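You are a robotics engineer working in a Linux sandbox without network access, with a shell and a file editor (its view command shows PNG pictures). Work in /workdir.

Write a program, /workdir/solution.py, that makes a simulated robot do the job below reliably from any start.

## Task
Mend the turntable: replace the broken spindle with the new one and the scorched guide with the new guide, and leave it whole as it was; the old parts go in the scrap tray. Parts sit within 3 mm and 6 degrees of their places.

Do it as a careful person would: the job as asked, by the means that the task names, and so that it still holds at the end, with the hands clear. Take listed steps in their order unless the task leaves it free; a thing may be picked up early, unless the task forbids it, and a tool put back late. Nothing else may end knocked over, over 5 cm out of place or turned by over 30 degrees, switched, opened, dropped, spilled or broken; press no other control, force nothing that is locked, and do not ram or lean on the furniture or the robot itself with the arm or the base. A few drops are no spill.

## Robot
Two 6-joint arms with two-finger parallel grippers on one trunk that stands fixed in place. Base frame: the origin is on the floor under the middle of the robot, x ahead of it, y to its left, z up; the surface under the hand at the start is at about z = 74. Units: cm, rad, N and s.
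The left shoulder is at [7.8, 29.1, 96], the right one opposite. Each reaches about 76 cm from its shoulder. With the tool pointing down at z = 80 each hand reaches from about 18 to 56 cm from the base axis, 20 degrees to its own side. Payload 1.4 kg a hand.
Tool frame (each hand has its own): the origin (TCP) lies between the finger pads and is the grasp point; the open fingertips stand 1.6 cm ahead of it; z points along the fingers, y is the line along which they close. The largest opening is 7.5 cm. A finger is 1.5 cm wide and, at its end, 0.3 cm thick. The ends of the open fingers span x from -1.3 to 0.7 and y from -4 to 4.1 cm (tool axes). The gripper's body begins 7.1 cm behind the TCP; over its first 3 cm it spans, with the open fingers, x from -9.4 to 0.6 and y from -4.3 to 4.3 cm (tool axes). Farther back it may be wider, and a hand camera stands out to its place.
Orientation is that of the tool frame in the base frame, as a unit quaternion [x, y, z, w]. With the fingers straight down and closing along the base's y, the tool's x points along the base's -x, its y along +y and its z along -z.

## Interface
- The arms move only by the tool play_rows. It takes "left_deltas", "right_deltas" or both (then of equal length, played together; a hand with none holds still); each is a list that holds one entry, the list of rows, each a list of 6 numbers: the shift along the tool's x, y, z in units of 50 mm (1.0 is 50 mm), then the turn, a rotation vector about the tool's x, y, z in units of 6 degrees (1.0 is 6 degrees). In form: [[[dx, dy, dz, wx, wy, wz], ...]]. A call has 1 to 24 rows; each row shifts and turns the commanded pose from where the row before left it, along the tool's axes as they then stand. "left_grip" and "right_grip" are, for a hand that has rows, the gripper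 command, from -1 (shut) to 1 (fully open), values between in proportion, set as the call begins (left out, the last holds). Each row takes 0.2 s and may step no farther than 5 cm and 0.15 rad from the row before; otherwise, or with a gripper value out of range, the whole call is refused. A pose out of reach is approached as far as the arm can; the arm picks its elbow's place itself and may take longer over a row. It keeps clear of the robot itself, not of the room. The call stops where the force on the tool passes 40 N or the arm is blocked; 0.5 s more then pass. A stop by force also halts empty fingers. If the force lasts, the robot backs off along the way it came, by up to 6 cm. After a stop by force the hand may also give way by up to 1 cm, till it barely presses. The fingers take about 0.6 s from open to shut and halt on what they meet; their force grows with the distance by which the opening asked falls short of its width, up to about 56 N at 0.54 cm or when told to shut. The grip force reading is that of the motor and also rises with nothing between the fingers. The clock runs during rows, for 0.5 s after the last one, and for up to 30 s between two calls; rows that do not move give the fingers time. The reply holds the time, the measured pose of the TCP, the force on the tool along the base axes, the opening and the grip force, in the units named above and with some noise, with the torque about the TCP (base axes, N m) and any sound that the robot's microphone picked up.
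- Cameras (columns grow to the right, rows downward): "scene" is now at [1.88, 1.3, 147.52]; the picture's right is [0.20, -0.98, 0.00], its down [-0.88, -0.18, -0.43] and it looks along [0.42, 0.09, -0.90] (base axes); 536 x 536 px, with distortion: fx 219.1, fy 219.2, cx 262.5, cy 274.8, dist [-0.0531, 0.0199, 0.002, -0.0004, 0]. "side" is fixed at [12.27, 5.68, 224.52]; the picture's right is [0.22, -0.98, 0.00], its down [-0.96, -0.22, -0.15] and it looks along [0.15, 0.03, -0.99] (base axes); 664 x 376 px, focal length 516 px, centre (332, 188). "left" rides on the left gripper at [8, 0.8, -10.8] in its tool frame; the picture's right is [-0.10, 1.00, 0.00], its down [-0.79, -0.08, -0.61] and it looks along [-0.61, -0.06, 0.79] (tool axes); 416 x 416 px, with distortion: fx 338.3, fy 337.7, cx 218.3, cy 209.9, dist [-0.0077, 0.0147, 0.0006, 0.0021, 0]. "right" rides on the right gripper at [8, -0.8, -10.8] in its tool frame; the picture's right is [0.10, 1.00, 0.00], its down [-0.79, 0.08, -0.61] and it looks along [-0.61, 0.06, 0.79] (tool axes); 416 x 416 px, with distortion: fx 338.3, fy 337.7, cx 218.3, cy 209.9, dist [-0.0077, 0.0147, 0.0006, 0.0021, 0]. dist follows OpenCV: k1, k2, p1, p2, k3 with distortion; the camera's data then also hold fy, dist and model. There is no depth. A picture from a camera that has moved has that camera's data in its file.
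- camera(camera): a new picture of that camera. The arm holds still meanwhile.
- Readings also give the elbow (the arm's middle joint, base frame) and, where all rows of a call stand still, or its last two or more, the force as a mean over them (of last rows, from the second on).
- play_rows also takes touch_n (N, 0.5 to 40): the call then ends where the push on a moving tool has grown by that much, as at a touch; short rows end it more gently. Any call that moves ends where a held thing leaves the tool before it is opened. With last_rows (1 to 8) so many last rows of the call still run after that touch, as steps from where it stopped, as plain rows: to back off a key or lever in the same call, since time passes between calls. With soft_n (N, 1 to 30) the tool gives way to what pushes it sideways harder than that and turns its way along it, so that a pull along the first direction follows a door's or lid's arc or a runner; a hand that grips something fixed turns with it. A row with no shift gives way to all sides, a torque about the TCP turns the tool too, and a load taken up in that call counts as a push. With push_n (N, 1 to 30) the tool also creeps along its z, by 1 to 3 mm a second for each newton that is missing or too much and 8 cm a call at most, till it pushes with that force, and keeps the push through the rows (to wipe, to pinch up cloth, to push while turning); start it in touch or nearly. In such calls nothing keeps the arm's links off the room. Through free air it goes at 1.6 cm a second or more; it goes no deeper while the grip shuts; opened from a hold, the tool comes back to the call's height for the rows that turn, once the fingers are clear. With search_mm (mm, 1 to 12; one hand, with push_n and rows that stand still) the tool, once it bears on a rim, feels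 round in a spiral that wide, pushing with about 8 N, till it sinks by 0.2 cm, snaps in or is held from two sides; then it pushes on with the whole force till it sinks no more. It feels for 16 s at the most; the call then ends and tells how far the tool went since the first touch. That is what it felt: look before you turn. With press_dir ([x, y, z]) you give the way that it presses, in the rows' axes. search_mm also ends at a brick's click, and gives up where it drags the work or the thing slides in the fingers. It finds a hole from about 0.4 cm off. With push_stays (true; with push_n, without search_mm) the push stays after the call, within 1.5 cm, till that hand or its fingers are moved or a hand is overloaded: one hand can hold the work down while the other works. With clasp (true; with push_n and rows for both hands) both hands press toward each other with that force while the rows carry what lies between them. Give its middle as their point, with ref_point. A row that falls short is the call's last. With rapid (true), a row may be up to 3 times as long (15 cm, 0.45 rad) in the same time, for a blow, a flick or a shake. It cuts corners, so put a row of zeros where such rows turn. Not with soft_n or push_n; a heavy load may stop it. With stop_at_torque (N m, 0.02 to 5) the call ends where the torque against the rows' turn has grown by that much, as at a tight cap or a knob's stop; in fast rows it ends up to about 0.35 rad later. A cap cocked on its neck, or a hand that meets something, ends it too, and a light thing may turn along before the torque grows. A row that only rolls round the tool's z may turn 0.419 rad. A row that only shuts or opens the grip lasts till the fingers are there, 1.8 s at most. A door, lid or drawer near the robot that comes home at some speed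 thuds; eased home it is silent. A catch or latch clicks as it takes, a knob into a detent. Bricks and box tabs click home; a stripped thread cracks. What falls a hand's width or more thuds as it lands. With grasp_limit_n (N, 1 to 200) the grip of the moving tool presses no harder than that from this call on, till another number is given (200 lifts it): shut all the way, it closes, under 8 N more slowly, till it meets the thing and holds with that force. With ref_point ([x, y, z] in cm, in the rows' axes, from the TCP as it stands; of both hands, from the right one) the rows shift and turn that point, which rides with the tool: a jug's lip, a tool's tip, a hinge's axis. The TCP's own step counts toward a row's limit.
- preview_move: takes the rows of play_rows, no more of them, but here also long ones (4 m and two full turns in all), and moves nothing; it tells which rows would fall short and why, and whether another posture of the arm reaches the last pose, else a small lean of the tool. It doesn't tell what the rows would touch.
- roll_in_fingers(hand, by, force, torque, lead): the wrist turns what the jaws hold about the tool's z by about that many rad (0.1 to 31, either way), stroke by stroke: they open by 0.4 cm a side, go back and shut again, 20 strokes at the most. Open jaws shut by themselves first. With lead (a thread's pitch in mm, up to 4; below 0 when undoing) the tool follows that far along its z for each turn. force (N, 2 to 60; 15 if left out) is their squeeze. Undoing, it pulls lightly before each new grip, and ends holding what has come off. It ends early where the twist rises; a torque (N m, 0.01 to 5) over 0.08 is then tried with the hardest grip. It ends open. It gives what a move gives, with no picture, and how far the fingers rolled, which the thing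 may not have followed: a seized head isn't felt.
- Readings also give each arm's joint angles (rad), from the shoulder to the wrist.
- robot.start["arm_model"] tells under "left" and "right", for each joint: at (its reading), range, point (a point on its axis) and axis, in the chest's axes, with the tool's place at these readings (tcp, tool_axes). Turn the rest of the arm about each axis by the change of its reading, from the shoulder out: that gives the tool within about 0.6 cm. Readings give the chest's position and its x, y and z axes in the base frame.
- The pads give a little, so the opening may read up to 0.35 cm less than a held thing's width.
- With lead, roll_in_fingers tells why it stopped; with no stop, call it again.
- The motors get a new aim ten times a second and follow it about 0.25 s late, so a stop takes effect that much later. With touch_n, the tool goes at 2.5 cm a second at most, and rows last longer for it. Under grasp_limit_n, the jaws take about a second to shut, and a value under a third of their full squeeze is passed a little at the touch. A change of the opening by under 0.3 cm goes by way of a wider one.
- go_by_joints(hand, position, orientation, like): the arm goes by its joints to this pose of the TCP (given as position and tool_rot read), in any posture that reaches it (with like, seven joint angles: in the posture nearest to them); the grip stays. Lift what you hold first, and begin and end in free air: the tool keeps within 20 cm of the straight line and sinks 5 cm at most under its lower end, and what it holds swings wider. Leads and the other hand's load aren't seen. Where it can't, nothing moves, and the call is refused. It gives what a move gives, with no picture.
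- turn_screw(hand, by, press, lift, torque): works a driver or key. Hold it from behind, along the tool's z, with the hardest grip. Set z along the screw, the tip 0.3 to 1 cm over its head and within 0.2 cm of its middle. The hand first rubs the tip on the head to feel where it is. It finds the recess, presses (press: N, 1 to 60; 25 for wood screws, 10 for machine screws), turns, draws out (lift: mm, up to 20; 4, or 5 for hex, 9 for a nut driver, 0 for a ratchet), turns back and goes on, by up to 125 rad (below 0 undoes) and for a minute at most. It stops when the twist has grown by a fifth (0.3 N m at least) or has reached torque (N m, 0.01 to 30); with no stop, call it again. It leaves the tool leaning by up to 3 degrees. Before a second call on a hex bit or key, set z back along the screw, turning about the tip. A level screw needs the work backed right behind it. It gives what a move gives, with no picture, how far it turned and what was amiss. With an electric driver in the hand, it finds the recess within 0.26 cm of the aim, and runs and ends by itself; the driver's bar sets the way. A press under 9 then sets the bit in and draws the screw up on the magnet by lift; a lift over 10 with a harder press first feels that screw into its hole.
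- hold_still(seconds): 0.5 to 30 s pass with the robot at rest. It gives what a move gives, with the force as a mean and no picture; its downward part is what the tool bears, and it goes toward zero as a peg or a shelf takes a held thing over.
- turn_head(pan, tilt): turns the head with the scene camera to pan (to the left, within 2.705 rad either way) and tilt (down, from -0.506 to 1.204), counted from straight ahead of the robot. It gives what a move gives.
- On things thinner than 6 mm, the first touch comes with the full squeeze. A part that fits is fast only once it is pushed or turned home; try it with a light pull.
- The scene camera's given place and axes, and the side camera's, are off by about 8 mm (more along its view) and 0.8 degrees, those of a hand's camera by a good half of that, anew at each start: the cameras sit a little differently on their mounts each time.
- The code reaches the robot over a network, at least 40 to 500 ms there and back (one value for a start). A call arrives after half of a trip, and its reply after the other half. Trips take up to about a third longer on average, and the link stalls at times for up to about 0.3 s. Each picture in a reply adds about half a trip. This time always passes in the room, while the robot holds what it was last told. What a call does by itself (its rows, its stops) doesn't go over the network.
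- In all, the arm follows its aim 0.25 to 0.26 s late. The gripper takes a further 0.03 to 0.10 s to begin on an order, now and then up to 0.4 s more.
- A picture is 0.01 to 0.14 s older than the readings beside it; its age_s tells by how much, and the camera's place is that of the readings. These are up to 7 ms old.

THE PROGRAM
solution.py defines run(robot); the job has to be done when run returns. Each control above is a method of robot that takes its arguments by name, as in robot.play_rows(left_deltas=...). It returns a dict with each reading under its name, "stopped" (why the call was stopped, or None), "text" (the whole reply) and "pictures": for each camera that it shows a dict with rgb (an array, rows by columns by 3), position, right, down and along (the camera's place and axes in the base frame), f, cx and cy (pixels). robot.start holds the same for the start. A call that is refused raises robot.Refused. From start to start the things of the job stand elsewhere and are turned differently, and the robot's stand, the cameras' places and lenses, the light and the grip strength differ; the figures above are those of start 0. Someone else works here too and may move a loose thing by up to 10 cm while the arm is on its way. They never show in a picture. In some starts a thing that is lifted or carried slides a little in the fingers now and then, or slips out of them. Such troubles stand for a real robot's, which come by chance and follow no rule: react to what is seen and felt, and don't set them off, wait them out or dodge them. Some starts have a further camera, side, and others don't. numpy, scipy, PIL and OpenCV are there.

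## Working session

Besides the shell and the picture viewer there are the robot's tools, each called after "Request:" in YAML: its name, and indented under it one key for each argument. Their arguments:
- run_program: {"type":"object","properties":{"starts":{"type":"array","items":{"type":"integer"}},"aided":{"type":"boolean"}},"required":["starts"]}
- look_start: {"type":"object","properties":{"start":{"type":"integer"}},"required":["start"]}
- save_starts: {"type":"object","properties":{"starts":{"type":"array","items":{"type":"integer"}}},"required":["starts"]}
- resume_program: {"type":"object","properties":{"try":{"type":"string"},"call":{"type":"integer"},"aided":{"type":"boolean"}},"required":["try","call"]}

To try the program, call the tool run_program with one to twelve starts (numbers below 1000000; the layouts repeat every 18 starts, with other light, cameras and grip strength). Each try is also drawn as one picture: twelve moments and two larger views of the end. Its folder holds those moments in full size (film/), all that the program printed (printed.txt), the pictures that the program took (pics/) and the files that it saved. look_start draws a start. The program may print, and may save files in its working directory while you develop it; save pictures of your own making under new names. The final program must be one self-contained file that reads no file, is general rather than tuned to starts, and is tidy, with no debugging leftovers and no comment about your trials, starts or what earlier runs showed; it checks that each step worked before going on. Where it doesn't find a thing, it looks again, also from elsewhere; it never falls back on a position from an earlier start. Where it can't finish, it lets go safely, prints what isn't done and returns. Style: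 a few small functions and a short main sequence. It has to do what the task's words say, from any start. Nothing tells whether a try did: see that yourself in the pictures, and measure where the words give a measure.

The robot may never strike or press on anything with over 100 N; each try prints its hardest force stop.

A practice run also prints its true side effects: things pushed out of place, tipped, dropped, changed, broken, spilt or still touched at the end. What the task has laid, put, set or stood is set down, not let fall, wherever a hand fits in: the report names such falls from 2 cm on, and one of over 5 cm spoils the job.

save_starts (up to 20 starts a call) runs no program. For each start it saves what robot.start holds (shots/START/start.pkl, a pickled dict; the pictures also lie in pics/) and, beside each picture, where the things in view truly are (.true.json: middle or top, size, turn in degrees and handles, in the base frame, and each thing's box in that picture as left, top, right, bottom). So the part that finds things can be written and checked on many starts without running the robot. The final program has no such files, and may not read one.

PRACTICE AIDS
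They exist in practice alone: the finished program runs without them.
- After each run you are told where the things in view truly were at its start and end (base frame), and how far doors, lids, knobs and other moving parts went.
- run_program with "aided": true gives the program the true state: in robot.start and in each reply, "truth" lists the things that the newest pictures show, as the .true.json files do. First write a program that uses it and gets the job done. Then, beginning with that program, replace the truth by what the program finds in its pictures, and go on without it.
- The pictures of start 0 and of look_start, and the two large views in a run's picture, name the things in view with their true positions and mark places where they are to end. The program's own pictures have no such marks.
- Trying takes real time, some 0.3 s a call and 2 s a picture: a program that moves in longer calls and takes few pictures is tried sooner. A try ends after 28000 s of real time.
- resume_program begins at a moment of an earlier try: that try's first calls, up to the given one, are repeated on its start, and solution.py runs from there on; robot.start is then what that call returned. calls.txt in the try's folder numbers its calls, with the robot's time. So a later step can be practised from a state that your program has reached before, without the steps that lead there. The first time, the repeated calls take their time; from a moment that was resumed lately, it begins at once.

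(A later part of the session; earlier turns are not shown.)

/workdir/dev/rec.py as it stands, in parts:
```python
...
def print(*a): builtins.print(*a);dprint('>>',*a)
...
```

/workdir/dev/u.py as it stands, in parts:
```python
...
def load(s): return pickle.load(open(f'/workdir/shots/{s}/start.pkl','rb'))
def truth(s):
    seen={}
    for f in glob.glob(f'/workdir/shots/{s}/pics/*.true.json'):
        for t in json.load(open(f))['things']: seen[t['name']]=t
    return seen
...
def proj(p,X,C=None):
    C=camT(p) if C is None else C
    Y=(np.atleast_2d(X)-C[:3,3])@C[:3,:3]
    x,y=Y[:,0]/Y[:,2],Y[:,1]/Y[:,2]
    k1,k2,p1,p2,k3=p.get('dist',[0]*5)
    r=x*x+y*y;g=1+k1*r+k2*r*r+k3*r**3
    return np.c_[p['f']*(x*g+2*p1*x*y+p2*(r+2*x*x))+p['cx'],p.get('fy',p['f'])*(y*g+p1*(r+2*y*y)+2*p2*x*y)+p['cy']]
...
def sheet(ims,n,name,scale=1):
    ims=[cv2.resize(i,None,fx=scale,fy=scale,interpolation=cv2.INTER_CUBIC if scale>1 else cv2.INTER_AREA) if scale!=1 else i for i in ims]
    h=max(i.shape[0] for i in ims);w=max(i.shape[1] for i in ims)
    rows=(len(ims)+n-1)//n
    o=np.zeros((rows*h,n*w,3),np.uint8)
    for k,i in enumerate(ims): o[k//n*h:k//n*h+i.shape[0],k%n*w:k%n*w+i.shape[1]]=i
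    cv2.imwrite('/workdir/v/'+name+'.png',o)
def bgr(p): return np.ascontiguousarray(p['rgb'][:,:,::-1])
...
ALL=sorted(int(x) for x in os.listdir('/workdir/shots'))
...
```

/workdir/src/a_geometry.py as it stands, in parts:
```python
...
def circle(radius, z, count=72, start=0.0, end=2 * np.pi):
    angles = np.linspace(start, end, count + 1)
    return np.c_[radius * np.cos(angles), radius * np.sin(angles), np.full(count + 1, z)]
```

```bash
cd /workdir; cut -c1-200 runs/030_start4/dbg.txt | tail -70; cat dev/mock.py dev/rp.py dev/sh.py dev/ov.py dev/u.py
```

```text
#54 t139 l to [32. 42. 97.] err [-0.13  0.48 -0.87] [-0.4  2.9 -1.3] trim 38 Fz 0.0 w 2.41   
#55 t143 r to [41.3 -9.6 97.2] err [-0.5   0.23 -0.29] [0.4 0.2 0.3] trim 30 Fz -0.7 w 7.49   
   pic 56 r glass platter OK 1.00/60 chi 4 [46.83 -7.75 82.67] yaw 1.0 tilt 2.3 TRUE [47.1, -7.7, 81.5] -86.0 4
#57 t145 l to [36.1 37.3 99.3] err [ 0.33  0.22 -0.35] [-0.4  0.9 -0.1] trim 40 Fz -0.1 w 2.41   
#59 t148 l to [30.  45.9 99.3] err [-0.14  0.35 -0.06] [ 0.7  1.3 -0.2] trim 45 Fz -0.3 w 2.41   
#61 t151 l to [ 38.8  44.  102.5] err [ 0.    0.11 -0.01] [-0.4 -0.  -0.2] trim 46 Fz 1.2 w 2.41   
#63 t156 r to [ 32. -42.  97.] err [ 0.2  -0.37  0.24] [-0.5  0.3  0.2] trim 15 Fz -1.0 w 7.49   
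#65 t162 l to [38.5  3.8 86.6] err [-1.24 -0.78  1.64] [-3.1  0.9  0.1] trim 55 Fz -0.1 w 2.41   
#66 t164 l to [39.7  3.1 84.4] err [-0.64 -0.3   1.15] [-1.7 -0.3  0.1] trim 54 Fz -0.2 w 2.41   
#67 t166 l to [39.7  3.1 84.4] err [-0.48 -0.18  0.33] [-0.7  0.1 -0. ] trim 54 Fz 0.6 w 2.41   
#68 t168 l to [39.7  3.1 84.4] err [-0.4  -0.19  0.09] [-0.4  0.2 -0.2] trim 53 Fz -0.5 w 2.41   
#69 t170 l to [40.5  2.6 82.8] err [-0.36 -0.18  0.12] [-0.2  0.  -0.4] trim 52 Fz -0.2 w 2.41   
#70 t171 l to [40.5  2.6 82.8] err [-0.05 -0.11  0.29] [-0.5 -0.1 -0.2] trim 52 Fz -0.7 w 2.41   
#71 t173 l to [40.5  2.6 82.8] err [-0.05  0.02  0.03] [-0.  0.  0.] trim 52 Fz -0.8 w 2.41   
#74 t186 l to [40.4  2.7 85.3] err [-0.45  0.52 -0.08] [0.8 2.8 1.4] trim 79 Fz -5.7 w 0.76    [   8  -16  -33 -176    6    9] [  0 -46 -39 -51  46 -45]
#75 t188 l to [40.4  2.7 87. ] err [ 0.15  0.69 -0.01] [0.9 1.6 1.5] trim 80 Fz -6.5 w 0.76    [   2  -22  -25 -180   11   11] [  0 -47 -40 -50  45 -45]
#79 t203 l to [35.7 58.6 80.5] err [-1.8  -1.54  0.93] [ 2.8  6.4 -6.8] trim 80 Fz -3.3 w 0.76  STOP stopped in row 4 (left hand): the arm was blocked (forearm on something outside); the commanded pos
>> glass platter: there is no way to carry it; trying again
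#82 t217 l to [40.4  2.7 87. ] err [2.5  0.38 3.41] [-1.3  0.5  3.5] trim 80 Fz -5.6 w 0.76    [ -29   -7   94 -268    4   41] [  0 -49 -42 -52  43 -46]
#84 t226 l to [40.4  2.7 82.8] err [0.1  0.1  2.17] [1.2 1.5 0.2] trim 80 Fz -1.7 w 0.76 1.0   [ -23   69   79 -300   -1   48] [  0 -47 -39 -50  45 -45]
#85 t229 l to [40.5  2.8 85. ] err [-0.45  2.38 -0.33] [5.7 5.8 2.3] trim 52 Fz -5.2 w 0.76 0  
#87 t234 l to [38.8  4.1 90.7] err [2.93 0.16 3.87] [-2.6 -0.7  3. ] trim 79 Fz -1.0 w 2.38   
#88 t240 l to [32. 42. 97.] err [1.14 1.09 0.39] [-0.4  1.5 -1.5] trim 80 Fz -1.3 w 2.38   
#89 t244 r to [40.4 -9.1 99. ] err [-0.45 -0.15 -0.3 ] [-0.4  0.5  0.5] trim 40 Fz 0.0 w 7.49   
   pic 90 r glass platter NO 0.49/33 chi 17 [46.96 -7.62 84.46] yaw 1.2 tilt 3.1 TRUE [48.0, -5.4, 81.5] -90.0 7
   pic 90 r glass platter NO* 0.35/22 chi 15 [46.96 -7.62 84.46] yaw 1.2 tilt 3.1 TRUE [48.0, -5.4, 81.5] -90.0 7
   pic 90 r glass platter OK 0.99/80 chi 6 [47.55 -5.23 82.57] yaw 0.0 tilt 5.3 TRUE [48.0, -5.4, 81.5] -90.0 7
#91 t248 l to [36.1 37.4 99.3] err [1.36 0.97 0.76] [-0.8  0.6 -0.1] trim 80 Fz -0.2 w 2.38   
#93 t251 l to [30.  45.9 99.3] err [0.47 0.24 0.63] [ 0.   1.9 -0.2] trim 80 Fz 0.1 w 2.38   
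#95 t256 r to [ 32. -42.  97.] err [ 0.35 -0.64  0.26] [-0.5  0.1 -0. ] trim 17 Fz -2.2 w 7.49   
#97 t262 l to [39.5  6.9 85.2] err [ 0.04 -0.35  3.74] [-2.4 -0.9  1.4] trim 80 Fz -2.0 w 2.38   
#98 t265 l to [40.6  5.8 83. ] err [-0.02 -0.18  3.67] [-1.5 -1.4  0.5] trim 80 Fz -0.7 w 2.38   
#99 t268 l to [40.6  5.8 83. ] err [-0.37 -0.06  2.77] [-0.6 -0.6  0.1] trim 80 Fz 0.1 w 2.38   
#100 t271 l to [40.6  5.8 83. ] err [-0.76  0.1   1.7 ] [0.2 0.9 0. ] trim 80 Fz 0.9 w 2.38   
#101 t274 l to [41.4  5.1 81.6] err [-1.16  0.23  0.62] [ 0.8  2.2 -0.5] trim 80 Fz -0.4 w 2.38   
#102 t276 l to [41.4  5.1 81.6] err [-1.55  0.47 -0.06] [ 1.7  3.5 -0.4] trim 80 Fz 2.2 w 2.38   
#103 t278 l to [41.4  5.1 81.6] err [-1.58  0.46 -0.08] [ 1.6  3.5 -0.3] trim 80 Fz 3.5 w 2.38   
>> glass platter: the hand is blocked; trying again
#105 t284 l to [38.5  6.9 87.4] err [-0.71  0.33 -0.9 ] [ 1.5  4.  -0.5] trim 80 Fz -1.0 w 2.38   
#106 t288 l to [32. 42. 97.] err [ 0.    0.33 -1.44] [-2.6  6.1 -2.2] trim 80 Fz -0.1 w 2.38   
#107 t292 r to [ 39.4  -8.1 101.8] err [-0.43  0.11 -0.02] [0.3 0.7 0.5] trim 22 Fz 2.8 w 7.49   
   pic 108 r glass platter OK 0.85/60 chi 14 [47.43 -4.97 82.63] yaw 0.0 tilt 5.0 TRUE [47.5, -4.8, 81.5] -87.0 7
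#109 t296 l to [36.1 37.4 99.3] err [ 0.79  0.54 -0.67] [-1.2  3.9 -0.2] trim 80 Fz 0.4 w 2.38   
#111 t299 l to [30.  45.9 99.3] err [ 0.21  0.27 -0.35] [-1.2  4.1 -0.1] trim 80 Fz 1.0 w 2.38   
#113 t302 l to [ 38.8  44.  102.5] err [0.87 0.67 0.63] [-1.2  1.2  0.6] trim 80 Fz -0.3 w 2.38   
#115 t307 r to [ 32. -42.  97.] err [ 0.22 -0.15  0.21] [-0.1  0.3  0.2] trim 7 Fz 1.0 w 7.49   
#117 t312 l to [42.7  8.8 85.2] err [ 0.07 -0.53  3.02] [-2.  -0.6  1.1] trim 80 Fz -2.2 w 2.38   
#118 t316 l to [43.6  7.5 83. ] err [ 0.11 -0.31  3.06] [-0.9 -1.6  0.4] trim 80 Fz -1.1 w 2.38   
#119 t318 l to [43.6  7.5 83. ] err [-0.43 -0.15  1.88] [-0.4 -0.4 -0.2] trim 80 Fz -0.8 w 2.38   
#120 t320 l to [43.6  7.5 83. ] err [-0.72 -0.01  0.66] [ 0.3  1.2 -0.1] trim 80 Fz -0.2 w 2.38   
#121 t322 l to [44.2  6.6 81.6] err [-1.07  0.07  0.24] [ 0.4  2.4 -0.1] trim 80 Fz -0.1 w 2.38   
#122 t324 l to [44.2  6.6 81.6] err [-1.01  0.09  0.19] [ 0.5  2.1 -0. ] trim 80 Fz 0.9 w 2.38   
#123 t326 l to [44.2  6.6 81.6] err [-0.94  0.03  0.11] [ 0.4  1.9 -0.1] trim 80 Fz 1.1 w 2.38   
>> glass platter: the hand is blocked; trying again
#125 t331 l to [42.2  8.4 87.5] err [-0.44  0.21 -0.91] [ 1.   3.  -0.6] trim 80 Fz -1.2 w 2.38   
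Traceback (most recent call last):
  File "solution.py", line 1473, in run
    try: main(r)
         ~~~~^^^
  File "solution.py", line 1499, in main
    b.stage=i;dprint('=====',steps[i].__name__,len(r.log)-1);steps[i]()
                                                             ~~~~~~~~^^
  File "solution.py", line 1371, in set_platter_aside
    self.bring(self.platter, lambda: self.platter.point[2] < TABLE_Z + 3, goals, [self.left], self.lay)
    ~~~~~~~~~~^^^^^^^^^^^^^^^^^^^^^^^^^^^^^^^^^^^^^^^^^^^^^^^^^^^^^^^^^^^^^^^^^^^^^^^^^^^^^^^^^^^^^^^^^
  File "solution.py", line 1315, in bring
    raise GiveUp(f"the {part.name} does not get to its place")
<run_path>.GiveUp: the glass platter does not get to its place

>> EXC GiveUp('the glass platter does not get to its place')
import os;os.environ['OMP_NUM_THREADS']=os.environ['OPENBLAS_NUM_THREADS']='1'
from u import *
import sys,time,traceback
S=core();rad=np.radians;OUT=[]
S.print=lambda *a:OUT.append('   >> '+' '.join(map(str,a)))
S.FRICTION=S.PLAY=np.zeros(6);S.STIFFNESS=S.STIFFNESS*1e3
class Robot:
    Refused=KeyError
    def __init__(s,st):
        s.start=load(st);s.T={h:toolT(s.start,h) for h in('left','right')};s.w={'left':7.5,'right':7.5};s.n=s.p=s.rows=0
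        s.M={h:inv(s.T[h])@camT(s.start['pictures'][h]) for h in s.T}
    def play_rows(s,**k):
        h='left' if 'left_deltas' in k else 'right';s.n+=1
        for r in k[h+'_deltas'][0]: s.T[h]=s.T[h]@S.from_twist(np.r_[np.array(r[:3])*5,np.array(r[3:])*rad(6)]);s.rows+=1
        if h+'_grip' in k: s.w[h]=(k[h+'_grip']+1)*3.75 if k[h+'_grip']>-1 else s.shut
        return {'stopped':None,'text':'',h+'_position':s.T[h][:3,3],h+'_tool_rot':Rot.from_matrix(s.T[h][:3,:3]).as_quat(),h+'_grip_width':s.w[h],'heard':'snap'}
    def camera(s,camera):
        C=s.T[camera]@s.M[camera];s.p+=1
        return {'pictures':{camera:dict(s.start['pictures'][camera],position=C[:3,3],right=C[:3,0],down=C[:3,1],along=C[:3,2])}}
def inview(p,x): return S.sample(p.free,p.locate(x[None,None]))[0,0]>.5
def see(self,p,t): return t.known
def spot(self,p,t,c,reach,surface=74):
    P=self.T[t.name]
    if inview(p,P[:3,3]) and abs(P[:2,3]-c[:2]).max()<reach: t.put(P,S.spread(.1,1));return True
    return False
def free_place(self,arm,middle,radius,wish):
    g=S.level_grid(np.r_[middle[:2],74],36,1.).reshape(-1,3);h=self.base.point
    g=g[(g[:,0]>h[0]-20+radius)&(abs(g[:,1]-h[1])<70-radius)]
    return next(x for x in sorted(g,key=lambda x:np.linalg.norm(x[:2]-wish[:2])) if self.gap(arm,S.balls(np.concatenate([S.circle(r,1,36) for r in np.linspace(0,radius,6)])+x,0),[self.other(arm)])>.9)
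S.Finder.see,S.Finder.spot,S.Finder.free_place=see,spot,free_place;S.observe=lambda *a:True
for c in (S.Spindle,S.BrokenSpindle,S.Platter): c.orient=lambda s,p:True
_ti=S.Transfer.__init__
def ti(self,b,part,plan):
    _ti(self,b,part,plan);a=plan.arm;a.robot.shut=np.mean(plan.grasp.widths);g=plan.grasp.tool
    f=lambda P:'%.2f/%.0f'%(a.room(P@g),180-np.degrees(S.tilt(P@g)))
    OUT.append('%s:%s o%.0f %s %s'%(''.join(w[0] for w in part.name.split()),a.side[0],plan.grasp.opening,f(part.pose),f(plan.goal)))
S.Transfer.__init__=ti
def go(st,change=None):
    OUT.clear();r=Robot(st);t={}
    for s in ALL:
        if s%18==st%18: t.update(truth(s))
    h=np.array(t['glass platter']['centre']);B=S.shift(h[0],h[1],79)
    P=lambda n,z:S.shift(*t[n]['centre'][:2],z)@S.turn('z',rad(t[n]['yaw']))
    T={'base':B,'scrap tray':B@S.shift(6.5,-32,-2),'drilled block':B@S.shift(-11.5,-25,-3.4),'new guide':P('new guide',74.7),'new spindle':P('new spindle',76.78),'scorched guide':B@S.up(.2)@S.turn('z',rad(-40))}
    if st%18==10: T['new spindle']=P('new spindle',74)@S.Spindle.lying
    if change: change(T)
    S.Job.T=T;t0=time.time()
    try: S.run(r)
    except S.GiveUp as e: OUT.append('GIVEUP %s'%e)
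    except Exception: OUT[:]=['CRASH '+traceback.format_exc()[-900:]]
    return '%d %.0fs calls %d pics %d rows %d | '%(st,time.time()-t0,r.n,r.p,r.rows)+' | '.join(OUT)
if __name__=='__main__':
    from multiprocessing import Pool
    for o in Pool(2).imap(go,[int(a) for a in sys.argv[1:]] or range(1,19)): 
        print(o[:1000 if 'CRASH' in o else 330],flush=True)
        if 'CRASH' in o: break
from u import *
import os
os.chdir('/workdir/v');S=core();exec(open('/workdir/dev/rec.py').read(),S.__dict__);S.dprint=print
class Stub:
    def __init__(s,L): s.L=L;s.start=L[0][2];s.log=L[:1]
    def camera(s,camera): return s.last
    def snap(s): pass
def replay(run,cls=None):
    L=runlog(run);r=Stub(L);r.obs=L[0][2].get('obs');b=(cls or S.Finder)(r)
    def it():
        for i,(n,k,o) in enumerate(L):
            r.last=o;r.log=L[:i+1]
            if n=='play_rows':
                a=b.left if 'left_deltas' in k else b.right;a.note(a.tool_reading(o));a.opening=o[a.side+'_grip_width']
            if n=='camera' and k['camera'] in ('left','right'):
                a=getattr(b,k['camera']);yield i,a,b.look(a)
    return b,it()
def at(run,i):
    """bench as it was at the last snapshot before picture i, and that picture"""
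    import base64,zlib
    L=runlog(run);r=Stub(L);b=S.Finder(r);sn=pickle.load(open(sorted(glob.glob(f'/workdir/runs/{run}*'))[-1]+'/snaps.pkl','rb'));j=max(k for k in sn if k<i)
    S.SNAP=base64.b64encode(zlib.compress(sn[j]));S.restore(b)
    for n,k,o in L[j+1:i]:
        if n=='play_rows': a=b.left if 'left_deltas' in k else b.right;a.note(a.tool_reading(o));a.opening=o[a.side+'_grip_width']
    r.last=L[i][2];r.log=L[:i+1];a=getattr(b,L[i][1]['camera']);return b,a,b.look(a)
from u import *
import sys
L=runlog(sys.argv[1]);P=[i for i,l in enumerate(L) if l[0]=='camera']
if len(sys.argv)<3: print(P);sys.exit()
ids=[min(P,key=lambda p:abs(p-int(x))) for x in sys.argv[2].split(',')];k=float(sys.argv[3]) if len(sys.argv)>3 else 1
ims=[]
for i in ids:
    im=bgr(list(L[i][2]['pictures'].values())[0]).copy();im=cv2.resize(im[:340],None,fx=k,fy=k,interpolation=cv2.INTER_CUBIC if k>1 else cv2.INTER_AREA);cv2.putText(im,str(i),(5,im.shape[0]-8),0,.7,(0,255,0),2);ims.append(im)
sheet(ims,int(sys.argv[4]) if len(sys.argv)>4 else 4,'a')
from u import *
import sys
S=core('abc');L=runlog(sys.argv[1]);P=[i for i,l in enumerate(L) if l[0]=='camera'];k=float(sys.argv[3]) if len(sys.argv)>3 else 1;ims=[]
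for i in [min(P,key=lambda p:abs(p-int(x))) for x in sys.argv[2].split(',')]:
    p=S.Picture(list(L[i][2]['pictures'].values())[0]);O={o['name']:o for o in L[0][2]['obs'] if o['n']==i and o['name']!='fingers'};items=[]
    for o in O.values():
        if not len(o['pts']): continue
        free=np.unpackbits(o['free']).reshape(416,416).astype(np.float32);v=S.sample(free,p.pixels(S.apply(o['fit'],o['pts']))[None])[0]>.5
        items.append((o['fit'],o['pts'][v][::2],(0,200,0) if o['ok'] else (255,0,255)))
    im=draw(p,items,k)[:int(340*k)].copy();cv2.putText(im,str(i),(5,im.shape[0]-8),0,.7,(0,255,0),2);ims.append(im)
sheet(ims,int(sys.argv[4]) if len(sys.argv)>4 else 4,'a')
import numpy as np, cv2, json, pickle, glob, os
from scipy.spatial.transform import Rotation as Rot
np.set_printoptions(precision=3,suppress=True,linewidth=170)
def load(s): return pickle.load(open(f'/workdir/shots/{s}/start.pkl','rb'))
def truth(s):
    seen={}
    for f in glob.glob(f'/workdir/shots/{s}/pics/*.true.json'):
        for t in json.load(open(f))['things']: seen[t['name']]=t
    return seen
def T(R,p):
    M=np.eye(4);M[:3,:3]=R;M[:3,3]=p;return M
def toolT(d,h): return T(Rot.from_quat(d[h+'_tool_rot']).as_matrix(),d[h+'_position'])
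def camT(p):
    R=np.array([p['right'],p['down'],p['along']]).T
    return T(Rot.from_matrix(R).as_matrix(),p['position'])
def proj(p,X,C=None):
    C=camT(p) if C is None else C
    Y=(np.atleast_2d(X)-C[:3,3])@C[:3,:3]
    x,y=Y[:,0]/Y[:,2],Y[:,1]/Y[:,2]
    k1,k2,p1,p2,k3=p.get('dist',[0]*5)
    r=x*x+y*y;g=1+k1*r+k2*r*r+k3*r**3
    return np.c_[p['f']*(x*g+2*p1*x*y+p2*(r+2*x*x))+p['cx'],p.get('fy',p['f'])*(y*g+p1*(r+2*y*y)+2*p2*x*y)+p['cy']]
inv=np.linalg.inv
def sheet(ims,n,name,scale=1):
    ims=[cv2.resize(i,None,fx=scale,fy=scale,interpolation=cv2.INTER_CUBIC if scale>1 else cv2.INTER_AREA) if scale!=1 else i for i in ims]
    h=max(i.shape[0] for i in ims);w=max(i.shape[1] for i in ims)
    rows=(len(ims)+n-1)//n
    o=np.zeros((rows*h,n*w,3),np.uint8)
    for k,i in enumerate(ims): o[k//n*h:k//n*h+i.shape[0],k%n*w:k%n*w+i.shape[1]]=i
    cv2.imwrite('/workdir/v/'+name+'.png',o)
def bgr(p): return np.ascontiguousarray(p['rgb'][:,:,::-1])
def runlog(run):
    d=sorted(glob.glob(f'/workdir/runs/{run}*'))[-1]
    return pickle.load(open(d+'/log.pkl','rb'))
def pics(L): return [(c,p,o) for n,k,o in L if n=='camera' for c,p in o['pictures'].items()]
def ortho(p,c,z,half,res,C=None,img=None):
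    n=int(2*half/res);g=(np.arange(n)-(n-1)/2)*res
    X=np.stack(np.broadcast_arrays(c[0]-g[:,None],c[1]-g[None,:],z),-1).reshape(-1,3)
    uv=proj(p,X,C).astype(np.float32).reshape(n,n,2)
    return cv2.remap(bgr(p) if img is None else img,uv[...,0],uv[...,1],cv2.INTER_CUBIC)
ALL=sorted(int(x) for x in os.listdir('/workdir/shots'))
def core(*names):
    import types,sys
    m=types.ModuleType('S');sys.modules['S']=m
    for f in sorted(glob.glob('/workdir/src/*.py')):
        if not names or os.path.basename(f)[0] in '0'+names[0]: exec(compile(open(f).read(),f,'exec'),m.__dict__)
    return m
def draw(pic,items,k=2,im=None):
    if im is None: im=cv2.resize(pic.rgb[...,::-1].clip(0,255).astype(np.uint8),None,fx=k,fy=k,interpolation=cv2.INTER_CUBIC)
    for pose,pts,col in items:
        for u,v in pic.pixels(pts@pose[:3,:3].T+pose[:3,3]):
            if abs(u)<2000 and abs(v)<2000: cv2.circle(im,(int(round(((u+.5)*k-.5)*8)),int(round(((v+.5)*k-.5)*8))),8,col,-1,cv2.LINE_AA,3)
    return im
```

```bash
cd /workdir; ls runs/030_start4 runs/030_start4/film; cut -c1-260 runs/030_start4/dbg.txt | sed -n 28,62p
```

```text
runs/030_start4:
calls.txt
dbg.txt
film
film.png
log.pkl
pics
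printed.txt
snaps.pkl
solution.py

runs/030_start4/film:
00_0s.png
01_24s.png
02_44s.png
03_71s.png
04_89s.png
05_111s.png
06_134s.png
07_162s.png
08_196s.png
09_248s.png
10_292s.png
11_331s.png
   pic 28 r glass platter OK 1.00/62 chi 2 [47.68 -7.24 82.3 ] yaw 0.6 tilt 0.1 TRUE [48.0, -7.0, 81.1] -90.0 0
#29 t62 l to [36.2 37.2 99.3] err [0.14 0.05 0.12] [ 0.1 -0.2  0.3] trim 7 Fz -1.2 w 7.49   
#31 t65 l to [30.1 45.8 99.3] err [ 0.11  0.1  -0.04] [ 0.1 -0.1 -0.3] trim 6 Fz 0.8 w 7.49   
#33 t70 r to [ 32. -42.  97.] err [-0.12 -0.07 -0.17] [-0.3  0.3  0.2] trim 3 Fz -0.4 w 7.49   
#35 t76 l to [39.5  4.5 86.1] err [ 0.15 -0.11  0.17] [ 0.  -0.1 -0.1] trim 3 Fz -1.1 w 2.45   
#36 t78 l to [40.6  3.7 83.8] err [-0.05 -0.05 -0.02] [-0.2 -0.  -0.1] trim 4 Fz -0.8 w 2.45   
#37 t80 l to [41.4  3.1 82.3] err [ 0.15 -0.07  0.18] [-0.1  0.  -0. ] trim 1 Fz 0.1 w 2.45   
#38 t82 l to [41.4  3.1 82.3] err [ 0.12 -0.06  0.15] [0.  0.1 0. ] trim 2 Fz 0.4 w 2.45   
#39 t84 l to [41.4  3.1 82.3] err [ 0.07 -0.12  0.12] [-0.2  0.  -0.1] trim 3 Fz 0.0 w 2.45   
#41 t89 l to [41.4  3.1 84.8] err [-0.79  0.37  0.17] [1.1 2.1 0.1] trim 29 Fz -5.4 w 0.54    [  -1  -36  -28 -113   47  -33] [  0 -46 -38 -44  50 -37]
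#42 t92 l to [41.4  3.1 86.5] err [-0.27  0.09  0.04] [0.4 0.9 0.2] trim 44 Fz -5.5 w 0.54    [   2  -42  -30 -100   49  -35] [  0 -47 -39 -45  49 -38]
#45 t106 l to [36.8 58.4 80.5] err [ 0.62  1.41 -0.  ] [ 5.9 -0.7 -1.6] trim 44 Fz -4.0 w 0.54  STOP stopped in row 24 (left hand): the arm was blocked; the commanded pose is now the measured one  [  0 -29 -10 -30  96 -34] [  0 -32 -15  13  97 -36]
>> glass platter: there is no way to carry it; trying again
#48 t119 l to [41.4  3.1 86.5] err [-1.32 -0.28  0.69] [-1.8  4.   1.5] trim 70 Fz -5.2 w 0.54    [   9  -20  -31 -156   12   26] [  0 -47 -39 -45  52 -34]
#50 t126 l to [41.4  3.1 82.3] err [-0.88 -0.1   0.15] [-0.4  1.7  0.4] trim 70 Fz -0.7 w 0.54 1.0   [  16   18  -20 -160   -8   33] [  0 -47 -37 -45  49 -37]
#51 t129 l to [40.5  3.  82.5] err [-0.4  -0.39  0.1 ] [-0.8  1.1  0.7] trim 3 Fz -1.3 w 0.5 0  
#53 t134 l to [39.1  4.2 88.4] err [-1.27 -0.52  0.42] [-1.4  3.1 -0.2] trim 29 Fz -1.0 w 2.41   
#54 t139 l to [32. 42. 97.] err [-0.13  0.48 -0.87] [-0.4  2.9 -1.3] trim 38 Fz 0.0 w 2.41   
#55 t143 r to [41.3 -9.6 97.2] err [-0.5   0.23 -0.29] [0.4 0.2 0.3] trim 30 Fz -0.7 w 7.49   
   pic 56 r glass platter OK 1.00/60 chi 4 [46.83 -7.75 82.67] yaw 1.0 tilt 2.3 TRUE [47.1, -7.7, 81.5] -86.0 4
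#57 t145 l to [36.1 37.3 99.3] err [ 0.33  0.22 -0.35] [-0.4  0.9 -0.1] trim 40 Fz -0.1 w 2.41   
#59 t148 l to [30.  45.9 99.3] err [-0.14  0.35 -0.06] [ 0.7  1.3 -0.2] trim 45 Fz -0.3 w 2.41   
#61 t151 l to [ 38.8  44.  102.5] err [ 0.    0.11 -0.01] [-0.4 -0.  -0.2] trim 46 Fz 1.2 w 2.41   
#63 t156 r to [ 32. -42.  97.] err [ 0.2  -0.37  0.24] [-0.5  0.3  0.2] trim 15 Fz -1.0 w 7.49   
#65 t162 l to [38.5  3.8 86.6] err [-1.24 -0.78  1.64] [-3.1  0.9  0.1] trim 55 Fz -0.1 w 2.41   
#66 t164 l to [39.7  3.1 84.4] err [-0.64 -0.3   1.15] [-1.7 -0.3  0.1] trim 54 Fz -0.2 w 2.41   
#67 t166 l to [39.7  3.1 84.4] err [-0.48 -0.18  0.33] [-0.7  0.1 -0. ] trim 54 Fz 0.6 w 2.41   
#68 t168 l to [39.7  3.1 84.4] err [-0.4  -0.19  0.09] [-0.4  0.2 -0.2] trim 53 Fz -0.5 w 2.41   
#69 t170 l to [40.5  2.6 82.8] err [-0.36 -0.18  0.12] [-0.2  0.  -0.4] trim 52 Fz -0.2 w 2.41   
#70 t171 l to [40.5  2.6 82.8] err [-0.05 -0.11  0.29] [-0.5 -0.1 -0.2] trim 52 Fz -0.7 w 2.41   
#71 t173 l to [40.5  2.6 82.8] err [-0.05  0.02  0.03] [-0.  0.  0.] trim 52 Fz -0.8 w 2.41   
#74 t186 l to [40.4  2.7 85.3] err [-0.45  0.52 -0.08] [0.8 2.8 1.4] trim 79 Fz -5.7 w 0.76    [   8  -16  -33 -176    6    9] [  0 -46 -39 -51  46 -45]
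#75 t188 l to [40.4  2.7 87. ] err [ 0.15  0.69 -0.01] [0.9 1.6 1.5] trim 80 Fz -6.5 w 0.76    [   2  -22  -25 -180   11   11] [  0 -47 -40 -50  45 -45]
#79 t203 l to [35.7 58.6 80.5] err [-1.8  -1.54  0.93] [ 2.8  6.4 -6.8] trim 80 Fz -3.3 w 0.76  STOP stopped in row 4 (left hand): the arm was blocked (forearm on something outside); the commanded pose is now the measured one  [  9  -4  -1 -51  54  18] [  0 -2
>> glass platter: there is no way to carry it; trying again
```

View /workdir/runs/030_start4/film/08_196s.png

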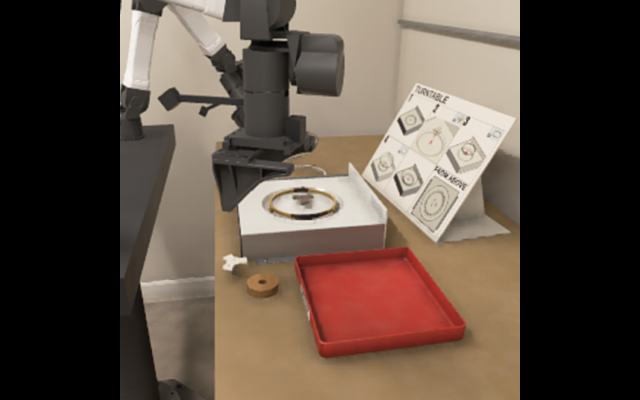

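View /workdir/shots/4/pics/000_scene.png

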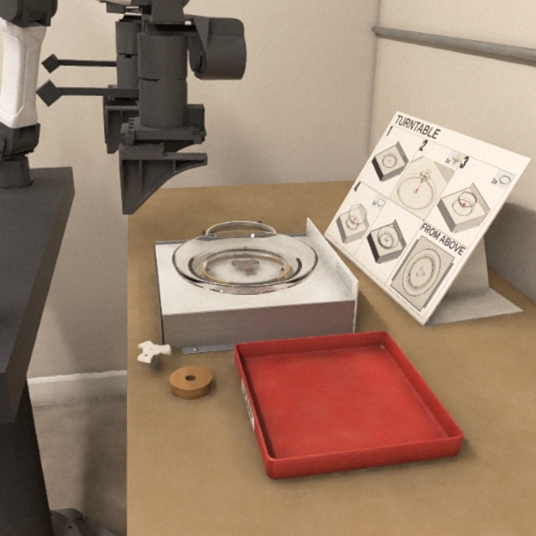

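```bash
cd /workdir/dev; cat > t.py <<'E'
from u import *
for s in ALL:
    d=load(s);t=truth(s);p=d['pictures']['scene']
    print(s,t['glass platter']['centre'][:2],np.round(p['position']),np.round(p['along'],2),p['rgb'].shape, 'side' in d['pictures'] and (np.round(d['pictures']['side']['position']),np.round(d['pictures']['side']['along'],2)))
E
python t.py; python sh.py 030_start4 30,32,62 1 3
```

```text
0 [38.0, 8.0] [  2.   1. 148.] [ 0.42  0.09 -0.9 ] (536, 536, 3) (array([ 12.,   6., 225.]), array([ 0.15,  0.03, -0.99]))
1 [38.0, 13.0] [ 18. -83. 107.] [ 0.16  0.96 -0.23] (536, 536, 3) (array([ 14.,  20., 187.]), array([ 0.11, -0.11, -0.99]))
2 [48.0, 3.0] [  9. -83. 130.] [ 0.43  0.78 -0.45] (536, 536, 3) (array([ 54., -19., 224.]), array([-0.08,  0.15, -0.99]))
3 [43.0, 3.0] [  4. -89. 108.] [ 0.39  0.89 -0.25] (536, 536, 3) (array([ 31.,  -7., 191.]), array([ 0.09,  0.04, -0.99]))
4 [48.0, -7.0] [  32. -102.  121.] [ 0.19  0.9  -0.39] (536, 536, 3) (array([ 24.,  -9., 189.]), array([ 0.24, -0.01, -0.97]))
5 [33.0, -2.0] [  -7. -164.  145.] [ 0.22  0.92 -0.34] (536, 536, 3) (array([ 11.,  -2., 188.]), array([ 0.2 , -0.05, -0.98]))
6 [43.0, -2.0] [   6. -126.  139.] [ 0.23  0.88 -0.41] (536, 536, 3) (array([  1.,   0., 224.]), array([ 0.24, -0.01, -0.97]))
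7 [43.0, 13.0] [   3. -106.  143.] [ 0.36  0.82 -0.45] (536, 536, 3) (array([ 50.,   8., 188.]), array([-0.1 ,  0.01, -1.  ]))
8 [38.0, -7.0] [  5. -94. 131.] [ 0.31  0.81 -0.49] (536, 536, 3) (array([ 14.,  -5., 191.]), array([ 0.17,  0.  , -0.99]))
9 [43.0, -7.0] [  23. -101.  122.] [ 0.14  0.91 -0.4 ] (536, 536, 3) (array([ 63.,   5., 185.]), array([-0.29, -0.18, -0.94]))
10 [48.0, 13.0] [ -55. -122.  145.] [ 0.58  0.74 -0.34] (536, 536, 3) (array([ 26.,  35., 186.]), array([ 0.14, -0.22, -0.97]))
11 [43.0, 8.0] [ 25. -87. 119.] [ 0.22  0.91 -0.35] (536, 536, 3) (array([ 63.,   7., 224.]), array([-0.19, -0.  , -0.98]))
12 [48.0, -7.0] [  6. -97. 126.] [ 0.38  0.83 -0.4 ] (536, 536, 3) (array([ 15.,   6., 189.]), array([ 0.26, -0.15, -0.95]))
13 [43.0, 8.0] [ 13. -87. 112.] [ 0.25  0.93 -0.27] (536, 536, 3) (array([  0.,  33., 220.]), array([ 0.27, -0.2 , -0.94]))
14 [43.0, 3.0] [  8. -83. 131.] [ 0.33  0.81 -0.49] (536, 536, 3) (array([ 16.,  16., 186.]), array([ 0.25, -0.15, -0.96]))
15 [48.0, 3.0] [ -2. -82. 118.] [ 0.58  0.74 -0.35] (536, 536, 3) (array([  1., -17., 219.]), array([ 0.33,  0.17, -0.93]))
16 [38.0, 13.0] [ 54. -77. 127.] [-0.2   0.85 -0.48] (536, 536, 3) (array([ 14.,  22., 189.]), array([ 0.1 , -0.13, -0.99]))
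17 [43.0, 13.0] [ 21. -82. 113.] [ 0.25  0.93 -0.28] (536, 536, 3) (array([ 56.,   5., 189.]), array([-0.2 ,  0.04, -0.98]))
18 [38.0, 8.0] [-32. -99. 139.] [ 0.54  0.75 -0.39] (536, 536, 3) (array([ 11.,  10., 189.]), array([ 0.2 ,  0.01, -0.98]))
19 [38.0, 13.0] [ 68. -77. 110.] [-0.34  0.89 -0.3 ] (536, 536, 3) (array([ 12.,  14., 187.]), array([ 0.19, -0.06, -0.98]))
20 [48.0, 3.0] [  54. -119.  147.] [-0.12  0.86 -0.49] (536, 536, 3) (array([ 24.,  14., 190.]), array([ 0.19, -0.11, -0.98]))
28 [48.0, 13.0] [ 41. -82. 120.] [-0.02  0.92 -0.39] (536, 536, 3) (array([ 30.,  78., 162.]), array([ 0.2 , -0.6 , -0.78]))
36 [38.0, 8.0] [  63. -115.  134.] [-0.19  0.9  -0.39] (536, 536, 3) (array([  1., -13., 184.]), array([ 0.31,  0.23, -0.92]))
37 [38.0, 13.0] [  31. -114.  133.] [-0.01  0.92 -0.39] (536, 536, 3) (array([ 20.,  18., 189.]), array([ 0.06, -0.09, -0.99]))
46 [48.0, 13.0] [ 55. -82. 116.] [-0.19  0.91 -0.36] (536, 536, 3) (array([ 15.,  21., 186.]), array([ 0.24, -0.1 , -0.97]))
100 [48.0, 13.0] [  3. -74. 120.] [ 0.53  0.77 -0.35] (536, 536, 3) (array([  1., -10., 218.]), array([ 0.29,  0.15, -0.94]))
101 [43.0, 8.0] [  -2. -113.  135.] [ 0.4   0.84 -0.38] (536, 536, 3) (array([  2.,   8., 222.]), array([ 0.26, -0.02, -0.96]))
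102 [48.0, -7.0] [ -19. -160.  158.] [ 0.36  0.84 -0.4 ] (536, 536, 3) (array([ 19., -10., 191.]), array([ 0.17,  0.02, -0.98]))
1000 [48.0, 13.0] [ 76. -71. 130.] [-0.35  0.77 -0.53] (536, 536, 3) (array([ 28.,  47., 182.]), array([ 0.14, -0.33, -0.93]))
1001 [43.0, 8.0] [  9. -82. 122.] [ 0.4   0.83 -0.39] (536, 536, 3) (array([  9., -27., 219.]), array([ 0.23,  0.2 , -0.95]))
5003 [43.0, 13.0] [ 14. -80. 115.] [ 0.36  0.88 -0.3 ] (536, 536, 3) (array([  6.,  -9., 184.]), array([ 0.28,  0.13, -0.95]))
77777 [43.0, 13.0] [ 34. -81. 122.] [ 0.11  0.91 -0.41] (536, 536, 3) (array([-12.,  15., 217.]), array([ 0.38, -0.  , -0.92]))
```

View /workdir/v/a.png

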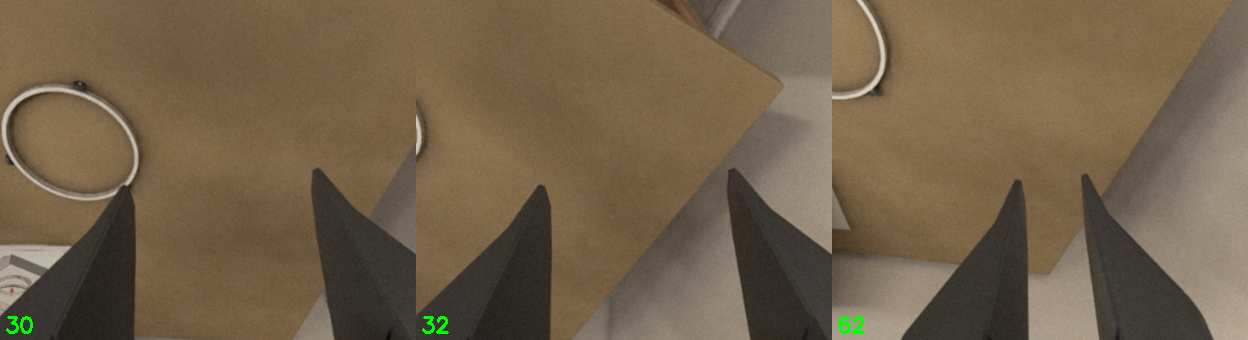

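```bash
cd /workdir/dev; cat > t.py <<'E'
from u import *
ims=[]
for s in [4,8,9,12,5,1,10,102]:
    d=load(s);t=truth(s);p=d['pictures']['side'];h=t['glass platter']['centre'];im=bgr(p).copy()
    for dy,z,c in ((70,74,(0,255,0)),(73,0,(0,0,255)),(80,0,(255,0,0)),(-70,74,(0,255,0))):
        uv=proj(p,np.array([[x,h[1]+dy,z] for x in np.arange(-60,100,6)]))
        for q in uv: cv2.circle(im,tuple(int(round(v)) for v in q),1,c,-1)
    cv2.putText(im,str(s),(5,20),0,.7,(0,255,0),2);ims.append(im)
sheet(ims,2,'a')
E
python t.py
```

```text
(no output)
```

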